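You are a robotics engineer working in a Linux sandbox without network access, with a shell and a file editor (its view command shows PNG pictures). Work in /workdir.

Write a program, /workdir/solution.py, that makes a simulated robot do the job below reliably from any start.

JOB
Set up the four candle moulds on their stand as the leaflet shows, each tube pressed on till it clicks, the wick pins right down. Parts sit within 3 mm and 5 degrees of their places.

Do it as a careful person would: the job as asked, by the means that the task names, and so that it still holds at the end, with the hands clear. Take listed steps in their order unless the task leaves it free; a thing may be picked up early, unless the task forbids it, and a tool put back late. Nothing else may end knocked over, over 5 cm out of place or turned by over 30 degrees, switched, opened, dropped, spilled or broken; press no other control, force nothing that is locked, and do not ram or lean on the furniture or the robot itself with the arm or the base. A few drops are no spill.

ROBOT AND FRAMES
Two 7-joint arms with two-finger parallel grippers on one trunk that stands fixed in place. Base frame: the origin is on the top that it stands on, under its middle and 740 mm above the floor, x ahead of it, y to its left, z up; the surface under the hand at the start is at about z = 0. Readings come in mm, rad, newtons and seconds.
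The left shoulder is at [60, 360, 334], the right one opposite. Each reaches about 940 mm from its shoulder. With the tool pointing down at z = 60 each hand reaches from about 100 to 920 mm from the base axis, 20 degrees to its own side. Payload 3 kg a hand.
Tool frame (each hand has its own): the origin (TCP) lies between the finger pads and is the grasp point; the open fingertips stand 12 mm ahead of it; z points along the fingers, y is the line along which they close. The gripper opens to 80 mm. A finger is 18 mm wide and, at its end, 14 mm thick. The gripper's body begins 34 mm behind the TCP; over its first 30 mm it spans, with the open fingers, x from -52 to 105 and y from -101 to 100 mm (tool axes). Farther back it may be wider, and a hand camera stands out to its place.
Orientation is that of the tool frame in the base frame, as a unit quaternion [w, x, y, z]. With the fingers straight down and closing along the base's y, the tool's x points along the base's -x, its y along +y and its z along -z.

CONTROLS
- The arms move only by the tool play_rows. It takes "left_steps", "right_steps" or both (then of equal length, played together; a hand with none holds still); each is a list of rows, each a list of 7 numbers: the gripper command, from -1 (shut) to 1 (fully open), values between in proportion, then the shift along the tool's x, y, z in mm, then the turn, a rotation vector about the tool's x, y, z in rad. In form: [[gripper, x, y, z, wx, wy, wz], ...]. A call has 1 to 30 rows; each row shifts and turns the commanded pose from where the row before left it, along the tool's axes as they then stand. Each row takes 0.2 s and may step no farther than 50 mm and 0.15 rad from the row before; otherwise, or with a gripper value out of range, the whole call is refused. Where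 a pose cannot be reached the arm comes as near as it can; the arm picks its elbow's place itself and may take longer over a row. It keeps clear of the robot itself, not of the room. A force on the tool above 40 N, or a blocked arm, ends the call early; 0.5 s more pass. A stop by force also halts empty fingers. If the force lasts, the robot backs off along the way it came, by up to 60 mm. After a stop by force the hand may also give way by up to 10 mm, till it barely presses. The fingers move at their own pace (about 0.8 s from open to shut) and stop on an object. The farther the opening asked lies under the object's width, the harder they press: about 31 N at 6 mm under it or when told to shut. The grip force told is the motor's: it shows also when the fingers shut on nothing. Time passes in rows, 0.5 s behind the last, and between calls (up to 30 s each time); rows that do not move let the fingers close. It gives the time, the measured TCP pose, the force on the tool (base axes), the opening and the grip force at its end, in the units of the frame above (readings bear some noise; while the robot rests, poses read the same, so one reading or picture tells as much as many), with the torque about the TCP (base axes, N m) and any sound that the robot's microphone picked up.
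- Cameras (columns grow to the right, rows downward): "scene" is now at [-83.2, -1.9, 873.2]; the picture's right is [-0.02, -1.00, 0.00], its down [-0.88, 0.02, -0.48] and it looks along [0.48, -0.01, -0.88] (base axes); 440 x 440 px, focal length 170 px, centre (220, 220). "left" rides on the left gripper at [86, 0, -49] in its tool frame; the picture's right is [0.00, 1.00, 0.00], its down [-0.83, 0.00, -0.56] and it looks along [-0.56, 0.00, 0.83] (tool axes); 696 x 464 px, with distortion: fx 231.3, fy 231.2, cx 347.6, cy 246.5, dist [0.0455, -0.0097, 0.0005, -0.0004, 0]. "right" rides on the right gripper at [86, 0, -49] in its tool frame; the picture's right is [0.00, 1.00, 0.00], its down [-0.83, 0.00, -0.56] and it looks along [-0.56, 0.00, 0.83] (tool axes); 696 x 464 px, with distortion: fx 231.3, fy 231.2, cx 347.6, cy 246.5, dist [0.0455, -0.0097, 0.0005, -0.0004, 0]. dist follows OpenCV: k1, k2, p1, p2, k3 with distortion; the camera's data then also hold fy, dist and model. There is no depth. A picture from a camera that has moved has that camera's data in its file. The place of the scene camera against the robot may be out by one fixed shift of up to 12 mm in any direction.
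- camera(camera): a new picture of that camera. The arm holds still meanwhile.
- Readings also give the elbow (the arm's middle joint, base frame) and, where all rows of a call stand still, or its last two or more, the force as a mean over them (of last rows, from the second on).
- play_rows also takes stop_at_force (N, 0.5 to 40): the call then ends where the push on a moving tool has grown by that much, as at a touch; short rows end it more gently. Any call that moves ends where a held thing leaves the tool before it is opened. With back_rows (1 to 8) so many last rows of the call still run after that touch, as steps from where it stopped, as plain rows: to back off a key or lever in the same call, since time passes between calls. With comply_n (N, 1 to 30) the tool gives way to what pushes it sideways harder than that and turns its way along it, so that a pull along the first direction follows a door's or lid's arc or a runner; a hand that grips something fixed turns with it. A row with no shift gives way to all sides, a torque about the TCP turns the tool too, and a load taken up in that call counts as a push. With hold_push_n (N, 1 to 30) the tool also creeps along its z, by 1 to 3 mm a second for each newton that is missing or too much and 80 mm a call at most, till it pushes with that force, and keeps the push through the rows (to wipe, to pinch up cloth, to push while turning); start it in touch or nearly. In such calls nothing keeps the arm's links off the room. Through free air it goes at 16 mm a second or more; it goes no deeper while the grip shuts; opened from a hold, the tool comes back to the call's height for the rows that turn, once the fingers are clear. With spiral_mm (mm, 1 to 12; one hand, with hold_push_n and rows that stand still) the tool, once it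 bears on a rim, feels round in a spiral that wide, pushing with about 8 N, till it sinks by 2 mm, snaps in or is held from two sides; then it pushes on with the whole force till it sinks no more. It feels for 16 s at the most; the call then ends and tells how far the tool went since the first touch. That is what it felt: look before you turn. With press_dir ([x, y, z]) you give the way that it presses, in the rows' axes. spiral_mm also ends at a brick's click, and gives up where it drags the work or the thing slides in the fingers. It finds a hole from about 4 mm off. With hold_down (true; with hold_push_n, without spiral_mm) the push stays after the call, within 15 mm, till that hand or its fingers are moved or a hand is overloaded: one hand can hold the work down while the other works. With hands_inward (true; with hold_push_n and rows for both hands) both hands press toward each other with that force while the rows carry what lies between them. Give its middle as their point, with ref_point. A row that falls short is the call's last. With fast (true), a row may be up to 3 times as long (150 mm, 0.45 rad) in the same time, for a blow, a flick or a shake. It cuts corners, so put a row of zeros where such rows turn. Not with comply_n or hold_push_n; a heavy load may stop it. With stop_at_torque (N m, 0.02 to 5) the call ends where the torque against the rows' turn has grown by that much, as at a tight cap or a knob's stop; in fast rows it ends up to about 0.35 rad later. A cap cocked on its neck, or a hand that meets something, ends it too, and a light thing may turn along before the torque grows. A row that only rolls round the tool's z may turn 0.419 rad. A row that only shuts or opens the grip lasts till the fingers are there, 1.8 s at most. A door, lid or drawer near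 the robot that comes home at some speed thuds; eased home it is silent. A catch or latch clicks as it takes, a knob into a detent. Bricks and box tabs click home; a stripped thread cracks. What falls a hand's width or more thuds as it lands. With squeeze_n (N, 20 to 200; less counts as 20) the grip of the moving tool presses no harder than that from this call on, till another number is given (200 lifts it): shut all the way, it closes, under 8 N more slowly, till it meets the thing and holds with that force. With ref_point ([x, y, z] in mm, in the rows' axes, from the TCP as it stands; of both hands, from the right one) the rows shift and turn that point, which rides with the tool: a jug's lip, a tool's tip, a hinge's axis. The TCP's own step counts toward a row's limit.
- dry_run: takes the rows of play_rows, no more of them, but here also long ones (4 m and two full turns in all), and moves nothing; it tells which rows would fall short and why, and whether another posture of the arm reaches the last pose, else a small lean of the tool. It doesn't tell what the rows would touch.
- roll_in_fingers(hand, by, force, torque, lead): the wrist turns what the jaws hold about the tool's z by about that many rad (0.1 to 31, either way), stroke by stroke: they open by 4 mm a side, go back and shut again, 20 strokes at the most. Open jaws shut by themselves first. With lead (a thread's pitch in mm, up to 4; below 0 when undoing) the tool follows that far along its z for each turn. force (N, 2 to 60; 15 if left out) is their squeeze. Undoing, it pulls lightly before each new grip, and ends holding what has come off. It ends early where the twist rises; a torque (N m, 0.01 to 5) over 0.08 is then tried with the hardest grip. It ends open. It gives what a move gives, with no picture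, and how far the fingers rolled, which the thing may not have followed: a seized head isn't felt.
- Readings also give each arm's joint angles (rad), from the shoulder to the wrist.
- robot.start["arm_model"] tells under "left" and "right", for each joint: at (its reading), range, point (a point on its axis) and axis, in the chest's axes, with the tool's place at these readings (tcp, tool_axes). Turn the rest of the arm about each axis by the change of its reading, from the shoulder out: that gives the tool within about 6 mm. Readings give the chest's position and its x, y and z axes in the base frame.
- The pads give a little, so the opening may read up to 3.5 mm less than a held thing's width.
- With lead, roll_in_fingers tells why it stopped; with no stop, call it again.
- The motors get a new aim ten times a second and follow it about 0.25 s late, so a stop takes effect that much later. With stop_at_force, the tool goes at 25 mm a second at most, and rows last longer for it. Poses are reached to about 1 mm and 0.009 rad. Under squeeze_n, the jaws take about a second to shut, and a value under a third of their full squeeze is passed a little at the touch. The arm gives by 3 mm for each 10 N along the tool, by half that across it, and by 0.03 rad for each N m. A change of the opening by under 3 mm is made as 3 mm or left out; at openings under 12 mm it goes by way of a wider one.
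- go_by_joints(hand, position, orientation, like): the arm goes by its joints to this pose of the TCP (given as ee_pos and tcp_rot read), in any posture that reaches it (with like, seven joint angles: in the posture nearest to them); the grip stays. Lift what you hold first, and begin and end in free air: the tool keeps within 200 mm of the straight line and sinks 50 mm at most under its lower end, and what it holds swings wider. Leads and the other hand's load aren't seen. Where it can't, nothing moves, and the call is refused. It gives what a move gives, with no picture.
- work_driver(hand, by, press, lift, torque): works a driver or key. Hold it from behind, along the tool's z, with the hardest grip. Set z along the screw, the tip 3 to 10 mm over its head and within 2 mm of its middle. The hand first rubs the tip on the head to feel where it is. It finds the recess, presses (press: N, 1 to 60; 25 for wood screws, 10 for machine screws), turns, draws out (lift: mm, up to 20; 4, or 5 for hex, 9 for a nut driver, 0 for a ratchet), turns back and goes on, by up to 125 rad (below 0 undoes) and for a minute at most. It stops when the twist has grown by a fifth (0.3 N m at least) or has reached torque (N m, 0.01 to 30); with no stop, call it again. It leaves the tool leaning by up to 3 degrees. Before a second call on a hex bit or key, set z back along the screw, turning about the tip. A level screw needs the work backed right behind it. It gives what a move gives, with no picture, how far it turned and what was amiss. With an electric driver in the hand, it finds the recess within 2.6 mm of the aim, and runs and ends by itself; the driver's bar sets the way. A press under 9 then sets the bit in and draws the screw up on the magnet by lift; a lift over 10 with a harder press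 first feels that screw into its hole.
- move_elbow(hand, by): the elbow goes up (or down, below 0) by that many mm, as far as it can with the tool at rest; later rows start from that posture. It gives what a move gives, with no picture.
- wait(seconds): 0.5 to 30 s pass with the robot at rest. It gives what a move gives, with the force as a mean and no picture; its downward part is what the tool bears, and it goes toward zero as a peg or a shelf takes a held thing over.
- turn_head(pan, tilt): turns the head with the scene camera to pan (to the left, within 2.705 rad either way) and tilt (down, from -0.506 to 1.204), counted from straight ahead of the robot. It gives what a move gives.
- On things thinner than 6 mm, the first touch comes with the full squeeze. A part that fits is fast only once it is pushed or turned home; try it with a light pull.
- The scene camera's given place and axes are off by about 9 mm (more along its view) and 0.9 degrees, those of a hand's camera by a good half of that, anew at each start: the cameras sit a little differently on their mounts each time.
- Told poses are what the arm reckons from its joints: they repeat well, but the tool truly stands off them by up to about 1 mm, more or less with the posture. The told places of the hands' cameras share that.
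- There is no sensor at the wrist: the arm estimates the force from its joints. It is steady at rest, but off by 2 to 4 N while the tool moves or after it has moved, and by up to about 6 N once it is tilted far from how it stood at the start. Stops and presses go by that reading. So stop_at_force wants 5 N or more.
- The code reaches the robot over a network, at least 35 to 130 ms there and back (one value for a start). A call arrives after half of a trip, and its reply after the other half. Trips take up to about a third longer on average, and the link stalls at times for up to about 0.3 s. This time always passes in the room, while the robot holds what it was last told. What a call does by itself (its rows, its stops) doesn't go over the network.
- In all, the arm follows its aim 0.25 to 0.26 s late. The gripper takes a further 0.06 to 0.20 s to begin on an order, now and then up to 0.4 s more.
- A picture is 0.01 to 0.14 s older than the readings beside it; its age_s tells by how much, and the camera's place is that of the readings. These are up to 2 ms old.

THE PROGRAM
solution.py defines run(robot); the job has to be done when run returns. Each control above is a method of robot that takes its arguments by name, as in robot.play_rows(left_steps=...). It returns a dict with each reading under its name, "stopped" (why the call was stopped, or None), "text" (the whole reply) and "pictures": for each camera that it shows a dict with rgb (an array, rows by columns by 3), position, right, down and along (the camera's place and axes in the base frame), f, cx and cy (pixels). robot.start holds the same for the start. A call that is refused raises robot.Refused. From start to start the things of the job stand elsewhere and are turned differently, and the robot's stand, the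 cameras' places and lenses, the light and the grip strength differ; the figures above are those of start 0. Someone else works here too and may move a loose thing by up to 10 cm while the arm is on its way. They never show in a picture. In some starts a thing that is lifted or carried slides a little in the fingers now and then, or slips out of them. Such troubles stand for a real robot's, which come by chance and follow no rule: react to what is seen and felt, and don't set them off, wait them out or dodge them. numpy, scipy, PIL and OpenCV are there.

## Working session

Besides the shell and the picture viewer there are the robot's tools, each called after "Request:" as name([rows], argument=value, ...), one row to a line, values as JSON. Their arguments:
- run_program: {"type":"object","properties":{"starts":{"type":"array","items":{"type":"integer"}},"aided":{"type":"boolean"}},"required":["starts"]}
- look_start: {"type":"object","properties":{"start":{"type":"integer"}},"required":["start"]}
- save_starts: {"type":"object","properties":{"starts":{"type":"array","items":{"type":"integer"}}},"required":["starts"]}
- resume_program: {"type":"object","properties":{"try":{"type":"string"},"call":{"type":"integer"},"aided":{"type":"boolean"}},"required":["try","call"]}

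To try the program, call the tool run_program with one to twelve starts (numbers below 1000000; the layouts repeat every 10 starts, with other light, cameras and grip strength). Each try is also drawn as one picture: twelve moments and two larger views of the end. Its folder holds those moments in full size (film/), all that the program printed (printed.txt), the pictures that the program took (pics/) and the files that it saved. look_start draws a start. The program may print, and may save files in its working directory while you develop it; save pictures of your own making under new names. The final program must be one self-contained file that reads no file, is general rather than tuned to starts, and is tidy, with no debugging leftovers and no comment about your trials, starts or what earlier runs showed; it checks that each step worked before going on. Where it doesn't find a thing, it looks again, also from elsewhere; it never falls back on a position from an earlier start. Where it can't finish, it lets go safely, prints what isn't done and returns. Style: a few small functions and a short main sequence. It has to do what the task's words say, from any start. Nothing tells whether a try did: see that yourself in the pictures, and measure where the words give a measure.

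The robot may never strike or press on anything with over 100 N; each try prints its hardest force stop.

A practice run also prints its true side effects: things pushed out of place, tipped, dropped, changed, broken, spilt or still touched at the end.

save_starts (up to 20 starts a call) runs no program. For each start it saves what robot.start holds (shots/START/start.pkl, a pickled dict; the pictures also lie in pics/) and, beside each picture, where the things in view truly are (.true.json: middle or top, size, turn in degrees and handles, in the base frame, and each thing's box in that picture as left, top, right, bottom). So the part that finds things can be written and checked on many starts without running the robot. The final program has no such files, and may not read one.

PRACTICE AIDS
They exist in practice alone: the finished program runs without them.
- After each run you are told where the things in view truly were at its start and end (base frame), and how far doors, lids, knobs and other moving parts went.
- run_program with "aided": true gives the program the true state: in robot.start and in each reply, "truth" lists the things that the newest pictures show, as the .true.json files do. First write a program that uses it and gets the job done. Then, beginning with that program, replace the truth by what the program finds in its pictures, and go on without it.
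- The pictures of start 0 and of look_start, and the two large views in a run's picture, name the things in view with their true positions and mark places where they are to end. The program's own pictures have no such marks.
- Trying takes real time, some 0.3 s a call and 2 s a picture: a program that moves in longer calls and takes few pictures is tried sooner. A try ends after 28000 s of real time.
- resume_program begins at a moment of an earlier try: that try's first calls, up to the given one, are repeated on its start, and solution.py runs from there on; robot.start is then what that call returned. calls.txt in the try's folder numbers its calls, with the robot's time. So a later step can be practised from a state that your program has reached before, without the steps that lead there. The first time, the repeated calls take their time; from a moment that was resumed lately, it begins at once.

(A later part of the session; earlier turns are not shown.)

Request:
run_program(starts=[1,2,3,7,8,9,11,101,102,108], aided=true)

```text
start 1: the program ran to its end; ended at 622 s after 537 calls; force stops 0; side effects: none; picture: runs/055_start1/film.png
truly, at the start (base frame, mm): candle mould stand middle [301.0, 39.0, 70.0], turned -98.0 degrees; round foot middle [363.0, 272.0, 13.0], turned -105.0 degrees; hexagonal foot middle [352.0, 385.0, 13.0], turned -109.0 degrees; wick pin middle [471.0, 410.0, 77.0], turned -87.0 degrees; wick pin middle [473.0, 370.0, 77.0], turned -88.0 degrees; wick pin middle [475.0, 330.0, 77.0], turned -87.0 degrees; wick pin middle [477.0, 290.0, 77.0], turned -87.0 degrees; round tube middle [146.0, -242.0, 40.0], turned -71.0 degrees; square tube middle [452.0, -275.0, 40.0], turned -98.0 degrees; hexagonal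 tube middle [276.0, -227.0, 40.0], turned -103.0 degrees; oval tube middle [365.0, -220.0, 40.0], turned -113.0 degrees; leaflet middle [588.0, 21.0, 133.0], turned -76.0 degrees; pin block middle [473.0, 349.0, 25.0], turned -87.0 degrees
truly, at the end (base frame, mm): candle mould stand middle [301.0, 39.0, 70.0], turned -98.0 degrees; round foot middle [316.0, 147.0, 24.0], turned -170.0 degrees; square foot middle [306.0, 75.0, 24.0], turned -98.0 degrees; hexagonal foot middle [296.0, 3.0, 24.0], turned 143.0 degrees; oval foot middle [287.0, -68.0, 24.0], turned -98.0 degrees; wick bar middle [179.0, 91.0, 7.0], turned -86.0 degrees; wick pin middle [477.0, 290.0, 77.0], turned -87.0 degrees; round tube middle [316.0, 147.0, 67.0], turned 126.0 degrees; square tube middle [452.0, -275.0, 40.0], turned -98.0 degrees; hexagonal tube middle [276.0, -227.0, 40.0], turned -103.0 degrees; oval tube middle [365.0, -220.0, 40.0], turned -113.0 degrees
Trouble: test drop.
Trouble: the fallen round tube's band was not seen.

start 2: the program ran to its end; ended at 539 s after 492 calls; force stops 0; side effects: none; picture: runs/055_start2/film.png
truly, at the start (base frame, mm): candle mould stand middle [307.0, 25.0, 70.0], turned -87.0 degrees; round foot middle [351.0, 264.0, 13.0], turned -104.0 degrees; hexagonal foot middle [347.0, 364.0, 13.0], turned -76.0 degrees; wick pin middle [477.0, 359.0, 77.0], turned -103.0 degrees; wick pin middle [468.0, 320.0, 77.0], turned -103.0 degrees; wick pin middle [459.0, 281.0, 77.0], turned -103.0 degrees; wick pin middle [450.0, 242.0, 77.0], turned -103.0 degrees; round tube middle [207.0, -250.0, 40.0], turned -121.0 degrees; square tube middle [368.0, -354.0, 40.0], turned -84.0 degrees; hexagonal tube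 middle [296.0, -221.0, 40.0], turned -96.0 degrees; oval tube middle [372.0, -269.0, 40.0], turned -61.0 degrees; leaflet middle [584.0, -72.0, 133.0], turned -76.0 degrees; pin block middle [463.0, 300.0, 25.0], turned -103.0 degrees
truly, at the end (base frame, mm): candle mould stand middle [307.0, 25.0, 70.0], turned -87.0 degrees; round foot middle [301.0, 132.0, 24.0], turned -79.0 degrees; square foot middle [306.0, 61.0, 24.0], turned -87.0 degrees; hexagonal foot middle [309.0, -11.0, 24.0], turned -147.0 degrees; oval foot middle [313.0, -83.0, 24.0], turned -88.0 degrees; wick bar middle [152.0, 40.0, 7.0], turned -93.0 degrees; wick pin middle [477.0, 359.0, 77.0], turned -103.0 degrees; wick pin middle [468.0, 320.0, 77.0], turned -103.0 degrees; wick pin middle [459.0, 281.0, 77.0], turned -103.0 degrees; wick pin middle [450.0, 242.0, 77.0], turned -103.0 degrees; round tube middle [301.0, 132.0, 67.0], turned 149.0 degrees; square tube middle [368.0, -354.0, 40.0], turned -84.0 degrees; hexagonal tube middle [296.0, -221.0, 40.0], turned -96.0 degrees; oval tube middle [372.0, -269.0, 40.0], turned -61.0 degrees; pin block middle [463.0, 300.0, 25.0], turned -103.0 degrees; leaflet middle [584.0, -72.0, 133.0], turned -76.0 degrees
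Trouble: test drop.

start 3: the program ran to its end; ended at 655 s after 604 calls; force stops 0; side effects: none; picture: runs/055_start3/film.png
truly, at the start (base frame, mm): candle mould stand middle [295.0, 4.0, 70.0], turned -84.0 degrees; round foot middle [367.0, 261.0, 13.0], turned -105.0 degrees; square foot middle [231.0, 233.0, 13.0], turned -66.0 degrees; hexagonal foot middle [368.0, 382.0, 13.0], turned -125.0 degrees; oval foot middle [267.0, 342.0, 13.0], turned -117.0 degrees; wick bar middle [168.0, -20.0, 7.0], turned -80.0 degrees; wick pin middle [461.0, 369.0, 77.0], turned -55.0 degrees; wick pin middle [483.0, 336.0, 77.0], turned -55.0 degrees; wick pin middle [506.0, 303.0, 77.0], turned -55.0 degrees; wick pin middle [529.0, 270.0, 77.0], turned -55.0 degrees; round tube middle [226.0, -276.0, 40.0], turned -111.0 degrees; square tube middle [348.0, -346.0, 40.0], turned -98.0 degrees; hexagonal tube middle [309.0, -253.0, 40.0], turned -91.0 degrees; oval tube middle [378.0, -249.0, 40.0], turned -95.0 degrees; leaflet middle [578.0, -11.0, 133.0], turned -108.0 degrees; pin block middle [495.0, 318.0, 25.0], turned -55.0 degrees
truly, at the end (base frame, mm): candle mould stand middle [295.0, 4.0, 70.0], turned -84.0 degrees; round foot middle [284.0, 112.0, 24.0], turned -136.0 degrees; square foot middle [291.0, 40.0, 24.0], turned -84.0 degrees; hexagonal foot middle [298.0, -32.0, 24.0], turned 155.0 degrees; oval foot middle [306.0, -103.0, 24.0], turned -83.0 degrees; wick bar middle [158.0, -41.0, 7.0], turned -90.0 degrees; wick pin middle [461.0, 369.0, 77.0], turned -55.0 degrees; wick pin middle [483.0, 336.0, 77.0], turned -55.0 degrees; wick pin middle [506.0, 303.0, 77.0], turned -55.0 degrees; wick pin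 middle [529.0, 270.0, 77.0], turned -55.0 degrees; round tube middle [284.0, 112.0, 67.0], turned -146.0 degrees; square tube middle [291.0, 40.0, 67.0], turned 6.0 degrees; hexagonal tube middle [309.0, -253.0, 40.0], turned -91.0 degrees; oval tube middle [378.0, -249.0, 40.0], turned -95.0 degrees
Trouble: test drop.

start 7: the program ran to its end; ended at 338 s after 248 calls; force stops 0; side effects: cm foot0 is still touched; picture: runs/055_start7/film.png
truly, at the start (base frame, mm): candle mould stand middle [331.0, 21.0, 70.0], turned -94.0 degrees; round foot middle [373.0, 267.0, 13.0], turned -81.0 degrees; square foot middle [299.0, 264.0, 13.0], turned -57.0 degrees; hexagonal foot middle [370.0, 354.0, 13.0], turned -75.0 degrees; oval foot middle [252.0, 395.0, 13.0], turned -96.0 degrees; wick bar middle [213.0, 127.0, 7.0], turned -88.0 degrees; wick pin middle [455.0, 319.0, 77.0], turned -91.0 degrees; wick pin middle [455.0, 279.0, 77.0], turned -91.0 degrees; wick pin middle [454.0, 239.0, 77.0], turned -91.0 degrees; wick pin middle [453.0, 199.0, 77.0], turned -91.0 degrees; round tube middle [226.0, -329.0, 40.0], turned -97.0 degrees; square tube middle [349.0, -300.0, 40.0], turned -96.0 degrees; hexagonal tube middle [202.0, -243.0, 40.0], turned -116.0 degrees; oval tube middle [329.0, -208.0, 40.0], turned -96.0 degrees; leaflet middle [563.0, -93.0, 133.0], turned -106.0 degrees; pin block middle [453.0, 258.0, 25.0], turned -91.0 degrees
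truly, at the end (base frame, mm): candle mould stand middle [331.0, 21.0, 70.0], turned -94.0 degrees; round foot middle [350.0, 114.0, 29.0], turned -66.0 degrees; square foot middle [299.0, 264.0, 13.0], turned -57.0 degrees; hexagonal foot middle [370.0, 354.0, 13.0], turned -75.0 degrees; oval foot middle [252.0, 395.0, 13.0], turned -96.0 degrees; wick bar middle [213.0, 127.0, 7.0], turned -88.0 degrees; wick pin middle [455.0, 319.0, 77.0], turned -91.0 degrees; wick pin middle [455.0, 279.0, 77.0], turned -91.0 degrees; wick pin middle [454.0, 239.0, 77.0], turned -91.0 degrees; wick pin middle [453.0, 199.0, 77.0], turned -91.0 degrees; round tube middle [226.0, -329.0, 40.0], turned -97.0 degrees; square tube middle [349.0, -300.0, 40.0], turned -96.0 degrees; hexagonal tube middle [202.0, -243.0, 40.0], turned -116.0 degrees; oval tube middle [329.0, -208.0, 40.0], turned -96.0 degrees; pin block middle [453.0, 258.0, 25.0], turned -91.0 degrees; leaflet middle [563.0, -93.0, 133.0], turned -106.0 degrees
Trouble: test drop.
Trouble: the right hand did not get where it should.
Trouble: the right hand did not get where it should.

start 8: the program ran to its end; ended at 804 s after 727 calls; force stops 1, the hardest at 40 N; side effects: none; picture: runs/055_start8/film.png
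truly, at the start (base frame, mm): candle mould stand middle [294.0, 51.0, 70.0], turned -92.0 degrees; round foot middle [363.0, 297.0, 13.0], turned -97.0 degrees; square foot middle [283.0, 329.0, 13.0], turned -59.0 degrees; hexagonal foot middle [371.0, 418.0, 13.0], turned -85.0 degrees; oval foot middle [197.0, 369.0, 13.0], turned -102.0 degrees; wick bar middle [170.0, 40.0, 7.0], turned -77.0 degrees; wick pin middle [447.0, 410.0, 77.0], turned -55.0 degrees; wick pin middle [470.0, 378.0, 77.0], turned -55.0 degrees; wick pin middle [493.0, 345.0, 77.0], turned -55.0 degrees; wick pin middle [516.0, 312.0, 77.0], turned -55.0 degrees; round tube middle [236.0, -306.0, 40.0], turned -123.0 degrees; square tube middle [348.0, -299.0, 40.0], turned -69.0 degrees; hexagonal tube middle [196.0, -189.0, 40.0], turned -74.0 degrees; oval tube middle [305.0, -175.0, 40.0], turned -87.0 degrees; leaflet middle [573.0, -22.0, 133.0], turned -108.0 degrees; pin block middle [481.0, 360.0, 25.0], turned -55.0 degrees
truly, at the end (base frame, mm): candle mould stand middle [294.0, 51.0, 70.0], turned -92.0 degrees; round foot middle [297.0, 160.0, 24.0], turned -77.0 degrees; square foot middle [295.0, 88.0, 24.0], turned -92.0 degrees; hexagonal foot middle [293.0, 15.0, 24.0], turned -152.0 degrees; oval foot middle [291.0, -56.0, 24.0], turned -92.0 degrees; wick bar middle [280.0, 360.0, 7.0], turned 45.0 degrees; wick pin middle [470.0, 378.0, 77.0], turned -55.0 degrees; wick pin middle [493.0, 345.0, 77.0], turned -55.0 degrees; wick pin middle [516.0, 312.0, 77.0], turned -55.0 degrees; round tube middle [297.0, 160.0, 67.0], turned -171.0 degrees; square tube middle [295.0, 88.0, 67.0], turned 88.0 degrees; hexagonal tube middle [196.0, -189.0, 40.0], turned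 -74.0 degrees; oval tube middle [305.0, -175.0, 40.0], turned -87.0 degrees
Trouble: a part slipped out of the left hand.
Trouble: test drop.

start 9: the program ran to its end; ended at 424 s after 361 calls; force stops 0; side effects: none; picture: runs/055_start9/film.png
truly, at the start (base frame, mm): candle mould stand middle [324.0, 18.0, 70.0], turned -80.0 degrees; round foot middle [467.0, 173.0, 13.0], turned -76.0 degrees; square foot middle [175.0, 228.0, 13.0], turned -66.0 degrees; hexagonal foot middle [382.0, 301.0, 13.0], turned -91.0 degrees; oval foot middle [287.0, 252.0, 13.0], turned -104.0 degrees; wick bar middle [158.0, -22.0, 7.0], turned -99.0 degrees; wick pin middle [518.0, 364.0, 77.0], turned -95.0 degrees; wick pin middle [515.0, 324.0, 77.0], turned -95.0 degrees; wick pin middle [511.0, 284.0, 77.0], turned -95.0 degrees; wick pin middle [507.0, 244.0, 77.0], turned -95.0 degrees; round tube middle [238.0, -352.0, 40.0], turned -106.0 degrees; square tube middle [350.0, -314.0, 40.0], turned -54.0 degrees; hexagonal tube middle [249.0, -223.0, 40.0], turned -64.0 degrees; oval tube middle [416.0, -216.0, 40.0], turned -79.0 degrees; leaflet middle [576.0, -138.0, 133.0], turned -95.0 degrees; pin block middle [512.0, 303.0, 25.0], turned -95.0 degrees
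truly, at the end (base frame, mm): candle mould stand middle [324.0, 18.0, 70.0], turned -80.0 degrees; round foot middle [306.0, 124.0, 24.0], turned -105.0 degrees; square foot middle [317.0, 53.0, 24.0], turned -79.0 degrees; hexagonal foot middle [330.0, -18.0, 24.0], turned -141.0 degrees; oval foot middle [341.0, -89.0, 24.0], turned -80.0 degrees; wick bar middle [158.0, -22.0, 7.0], turned -99.0 degrees; wick pin middle [518.0, 364.0, 77.0], turned -95.0 degrees; wick pin middle [515.0, 324.0, 77.0], turned -95.0 degrees; wick pin middle [511.0, 284.0, 77.0], turned -95.0 degrees; wick pin middle [507.0, 244.0, 77.0], turned -95.0 degrees; round tube middle [238.0, -352.0, 40.0], turned -106.0 degrees; square tube middle [350.0, -314.0, 40.0], turned -54.0 degrees; hexagonal tube middle [249.0, -223.0, 40.0], turned -64.0 degrees; oval tube middle [416.0, -216.0, 40.0], turned -79.0 degrees
Trouble: test drop.

start 11: the program ran to its end; ended at 268 s after 207 calls; force stops 0; side effects: none; picture: runs/055_start11/film.png
truly, at the start (base frame, mm): candle mould stand middle [301.0, 39.0, 70.0], turned -98.0 degrees; round foot middle [363.0, 272.0, 13.0], turned -105.0 degrees; square foot middle [257.0, 264.0, 13.0], turned -95.0 degrees; hexagonal foot middle [352.0, 385.0, 13.0], turned -109.0 degrees; oval foot middle [255.0, 397.0, 13.0], turned -107.0 degrees; wick bar middle [179.0, 91.0, 7.0], turned -86.0 degrees; wick pin middle [471.0, 410.0, 77.0], turned -87.0 degrees; wick pin middle [473.0, 370.0, 77.0], turned -88.0 degrees; wick pin middle [475.0, 330.0, 77.0], turned -87.0 degrees; wick pin middle [477.0, 290.0, 77.0], turned -87.0 degrees; round tube middle [146.0, -242.0, 40.0], turned -71.0 degrees; square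 tube middle [452.0, -275.0, 40.0], turned -98.0 degrees; hexagonal tube middle [276.0, -227.0, 40.0], turned -103.0 degrees; oval tube middle [365.0, -220.0, 40.0], turned -113.0 degrees; leaflet middle [588.0, 21.0, 133.0], turned -76.0 degrees; pin block middle [473.0, 349.0, 25.0], turned -87.0 degrees
truly, at the end (base frame, mm): candle mould stand middle [301.0, 39.0, 70.0], turned -98.0 degrees; round foot middle [315.0, 146.0, 24.0], turned -130.0 degrees; square foot middle [257.0, 264.0, 13.0], turned -95.0 degrees; hexagonal foot middle [352.0, 385.0, 13.0], turned -109.0 degrees; wick bar middle [179.0, 91.0, 7.0], turned -86.0 degrees; wick pin middle [475.0, 330.0, 77.0], turned -87.0 degrees; wick pin middle [477.0, 290.0, 77.0], turned -87.0 degrees; round tube middle [146.0, -242.0, 40.0], turned -71.0 degrees; square tube middle [452.0, -275.0, 40.0], turned -98.0 degrees; hexagonal tube middle [276.0, -227.0, 40.0], turned -103.0 degrees; oval tube middle [365.0, -220.0, 40.0], turned -113.0 degrees; pin block middle [473.0, 349.0, 25.0], turned -87.0 degrees; leaflet middle [588.0, 21.0, 133.0], turned -76.0 degrees
Trouble: test drop.

start 101: the program ran to its end; ended at 401 s after 341 calls; force stops 0; side effects: none; picture: runs/055_start101/film.png
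truly, at the start (base frame, mm): candle mould stand middle [301.0, 39.0, 70.0], turned -98.0 degrees; round foot middle [363.0, 272.0, 13.0], turned -105.0 degrees; square foot middle [257.0, 264.0, 13.0], turned -95.0 degrees; hexagonal foot middle [352.0, 385.0, 13.0], turned -109.0 degrees; oval foot middle [255.0, 397.0, 13.0], turned -107.0 degrees; wick pin middle [471.0, 410.0, 77.0], turned -87.0 degrees; wick pin middle [473.0, 370.0, 77.0], turned -88.0 degrees; wick pin middle [475.0, 330.0, 77.0], turned -87.0 degrees; wick pin middle [477.0, 290.0, 77.0], turned -87.0 degrees; square tube middle [452.0, -275.0, 40.0], turned -98.0 degrees; hexagonal tube middle [276.0, -227.0, 40.0], turned -103.0 degrees; oval tube middle [365.0, -220.0, 40.0], turned -113.0 degrees; leaflet middle [588.0, 21.0, 133.0], turned -76.0 degrees; pin block middle [473.0, 349.0, 25.0], turned -87.0 degrees
truly, at the end (base frame, mm): candle mould stand middle [301.0, 39.0, 70.0], turned -98.0 degrees; round foot middle [316.0, 146.0, 24.0], turned 178.0 degrees; square foot middle [305.0, 76.0, 24.0], turned -98.0 degrees; hexagonal foot middle [296.0, 4.0, 24.0], turned 142.0 degrees; oval foot middle [287.0, -68.0, 24.0], turned -97.0 degrees; wick bar middle [179.0, 91.0, 7.0], turned -86.0 degrees; wick pin middle [477.0, 290.0, 77.0], turned -87.0 degrees; round tube middle [146.0, -242.0, 40.0], turned -71.0 degrees; square tube middle [452.0, -275.0, 40.0], turned -98.0 degrees; hexagonal tube middle [276.0, -227.0, 40.0], turned -103.0 degrees; oval tube middle [365.0, -220.0, 40.0], turned -113.0 degrees
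Trouble: test drop.

start 102: the program ran to its end; ended at 308 s after 273 calls; force stops 0; side effects: none; picture: runs/055_start102/film.png
truly, at the start (base frame, mm): candle mould stand middle [307.0, 25.0, 70.0], turned -87.0 degrees; round foot middle [351.0, 264.0, 13.0], turned -104.0 degrees; hexagonal foot middle [347.0, 364.0, 13.0], turned -76.0 degrees; wick pin middle [477.0, 359.0, 77.0], turned -103.0 degrees; wick pin middle [468.0, 320.0, 77.0], turned -103.0 degrees; wick pin middle [459.0, 281.0, 77.0], turned -103.0 degrees; wick pin middle [450.0, 242.0, 77.0], turned -103.0 degrees; round tube middle [207.0, -250.0, 40.0], turned -121.0 degrees; square tube middle [368.0, -354.0, 40.0], turned -84.0 degrees; hexagonal tube middle [296.0, -221.0, 40.0], turned -96.0 degrees; oval tube middle [372.0, -269.0, 40.0], turned -61.0 degrees; leaflet middle [584.0, -72.0, 133.0], turned -76.0 degrees; pin block middle [463.0, 300.0, 25.0], turned -103.0 degrees
truly, at the end (base frame, mm): candle mould stand middle [307.0, 25.0, 70.0], turned -87.0 degrees; round foot middle [301.0, 133.0, 24.0], turned -79.0 degrees; square foot middle [305.0, 60.0, 24.0], turned -87.0 degrees; hexagonal foot middle [310.0, -12.0, 24.0], turned -147.0 degrees; wick bar middle [154.0, 40.0, 7.0], turned -94.0 degrees; wick pin middle [450.0, 242.0, 77.0], turned -103.0 degrees; round tube middle [207.0, -250.0, 40.0], turned -121.0 degrees; square tube middle [368.0, -354.0, 40.0], turned -84.0 degrees; hexagonal tube middle [296.0, -221.0, 40.0], turned -96.0 degrees; oval tube middle [372.0, -269.0, 40.0], turned -61.0 degrees
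Trouble: test drop.

start 108: the program ran to its end; ended at 281 s after 217 calls; force stops 0; side effects: none; picture: runs/055_start108/film.png
truly, at the start (base frame, mm): candle mould stand middle [294.0, 51.0, 70.0], turned -92.0 degrees; round foot middle [363.0, 297.0, 13.0], turned -97.0 degrees; square foot middle [283.0, 329.0, 13.0], turned -59.0 degrees; hexagonal foot middle [371.0, 418.0, 13.0], turned -85.0 degrees; oval foot middle [197.0, 369.0, 13.0], turned -102.0 degrees; wick bar middle [170.0, 40.0, 7.0], turned -77.0 degrees; wick pin middle [447.0, 410.0, 77.0], turned -55.0 degrees; wick pin middle [470.0, 378.0, 77.0], turned -55.0 degrees; wick pin middle [493.0, 345.0, 77.0], turned -55.0 degrees; wick pin middle [516.0, 312.0, 77.0], turned -55.0 degrees; round tube middle [236.0, -306.0, 40.0], turned -123.0 degrees; square tube middle [348.0, -299.0, 40.0], turned -69.0 degrees; hexagonal tube middle [196.0, -189.0, 40.0], turned -74.0 degrees; oval tube middle [305.0, -175.0, 40.0], turned -87.0 degrees; leaflet middle [573.0, -22.0, 133.0], turned -108.0 degrees; pin block middle [481.0, 360.0, 25.0], turned -55.0 degrees
truly, at the end (base frame, mm): candle mould stand middle [294.0, 51.0, 70.0], turned -92.0 degrees; round foot middle [298.0, 159.0, 24.0], turned -71.0 degrees; square foot middle [295.0, 88.0, 24.0], turned 178.0 degrees; hexagonal foot middle [371.0, 418.0, 13.0], turned -85.0 degrees; oval foot middle [197.0, 369.0, 13.0], turned -102.0 degrees; wick bar middle [170.0, 40.0, 7.0], turned -77.0 degrees; wick pin middle [493.0, 345.0, 77.0], turned -55.0 degrees; wick pin middle [516.0, 312.0, 77.0], turned -55.0 degrees; round tube middle [236.0, -306.0, 40.0], turned -123.0 degrees; square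 tube middle [348.0, -299.0, 40.0], turned -69.0 degrees; hexagonal tube middle [196.0, -189.0, 40.0], turned -74.0 degrees; oval tube middle [305.0, -175.0, 40.0], turned -87.0 degrees
Trouble: test drop.
```

```bash
cd /workdir; ls; cat mk.sh; wc -l src/*.py; grep -E "DROP|TRUTH|FOUND|GO FAILED|RAISED|carry_out|~" runs/055_start7/log.txt | cut -c1-220 | head -60
```

```text
__pycache__
dev
mk.sh
pics
runs
shots
solution.py
src
src_old0
src_old1
src_old2
src_old3
src_old4
src_old5
src_old6
start0
v
#!/bin/sh
# mk.sh [extra files]: builds solution.py
cd /workdir; cat src/*.py "$@" > solution.py; python -m py_compile solution.py; wc -l solution.py
   69 src/a_poses.py
  169 src/b_things.py
  173 src/c_sight.py
   55 src/d_room.py
  130 src/e_arm.py
  205 src/f_bench.py
  142 src/g_plan.py
  219 src/h_moves.py
   77 src/z_main.py
 1239 total
  87.1 #69    FOUND leaflet [563. -96.   0.]@-106.0 None [('0.96', 'leafl', 'None')]
  87.1 #69    FOUND pin block [455.2 258.4   0. ]@88.8 None [('0.88', 'pin b', 'None')]
  87.1 #69    FOUND wick bar [214.7 127.8   0. ]@-88.6 None [('0.84', 'wick ', 'None')]
  87.1 #69    FOUND round foot [375.  267.4   0. ]@99.5 None [('0.79', 'round', 'None')]
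  87.1 #69    FOUND square foot [300.7 264.5   0. ]@32.7 None [('0.86', 'squar', 'None')]
  87.1 #69    FOUND hexagonal foot [372.9 353.9   0. ]@104.1 None [('0.86', 'hexag', 'None')]
  87.1 #69    FOUND oval foot [254.4 396.5   0. ]@83.9 None [('0.88', 'oval ', 'None')]
  87.1 #69    FOUND round tube [ 225.8 -328.6    0. ]@139.2 None [('0.79', 'round', 'None')]
  87.1 #69    FOUND square tube [ 348.7 -299.8    0. ]@84.3 None [('0.79', 'squar', 'None')]
  87.1 #69    FOUND hexagonal tube [ 201.2 -242.     0. ]@-176.5 None [('0.85', 'hexag', 'None')]
  87.1 #69    FOUND oval tube [ 328.9 -206.9    0. ]@84.1 None [('0.85', 'oval ', 'None')]
  87.1 #71   carry_out  <round foot right cost 40 lean 10 shift 0 askew -0 [375.  267.4  20.4]@24.5 -> [339.6 129.3  31.4]@40.9>
 123.9 #87     DROP round foot [  8.4 -13.7  44.7]
 127.4 #90      ~ [349.0, 115.7, 219.3] [-0.5, 1.4, -1.4] 56.7 heard: thud
 133.6 #94     TRUTH [('round foot', [348.0, 115.0, 29.0], -64.0, 0)]
 133.6 #94    RAISED in deliver NotDone('test drop')
 215.7 #158   FOUND round foot [339.6 129.3  11. ]@-94.1 stand [('0.00', 'round', 'None'), ('0.00', 'overt', 'None'), ('0.87', 'round', 'stand')]
 215.7 #160  carry_out  <round foot right cost 31 lean -20 shift 0 askew -0 [339.6 129.3  32.4]@-139.1 -> [339.6 129.3  32.4]@-139.1>
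 236.4 #171   ~ [340.2, 129.5, 55.8] [0.6, 0.2, 2.0] 64.2 stopped in row 1 (right hand): touch
 236.4 #171   GO FAILED right [339.6 129.3  32.4]@-139.1 [  8.6   0.2 -21.8  -0.1  -0.1  -0.1] [1.103, 0.52, -0.143, 2.271, -0.84, 0.033, -2.033] [0.6, 0.2, 2.0] []
 236.4 #171  RAISED in carry_out NotDone('the right hand did not get where it should')
 319.6 #235   FOUND round foot [339.6 129.3  11. ]@-139.1 stand [('0.00', 'round', 'None'), ('0.00', 'overt', 'None'), ('0.87', 'round', 'stand'), ('0.87', 'round', 'stand')]
 319.6 #237  carry_out  <round foot right cost 33 lean 20 shift 0 askew -0 [339.6 129.3  32.4]@40.9 -> [339.6 129.3  32.4]@40.9>
 338.2 #248   ~ [340.5, 129.4, 55.7] [0.6, 0.6, 2.3] 64.2 stopped in row 1 (right hand): touch
 338.2 #248   GO FAILED right [339.6 129.3  32.4]@40.9 [ -8.7  -0.5 -21.7   0.3  -0.2  -0. ] [0.82, 0.529, 0.122, 2.217, -1.192, 0.145, 1.363] [0.6, 0.6, 2.3] []
 338.2 #248  RAISED in carry_out NotDone('the right hand did not get where it should')
```

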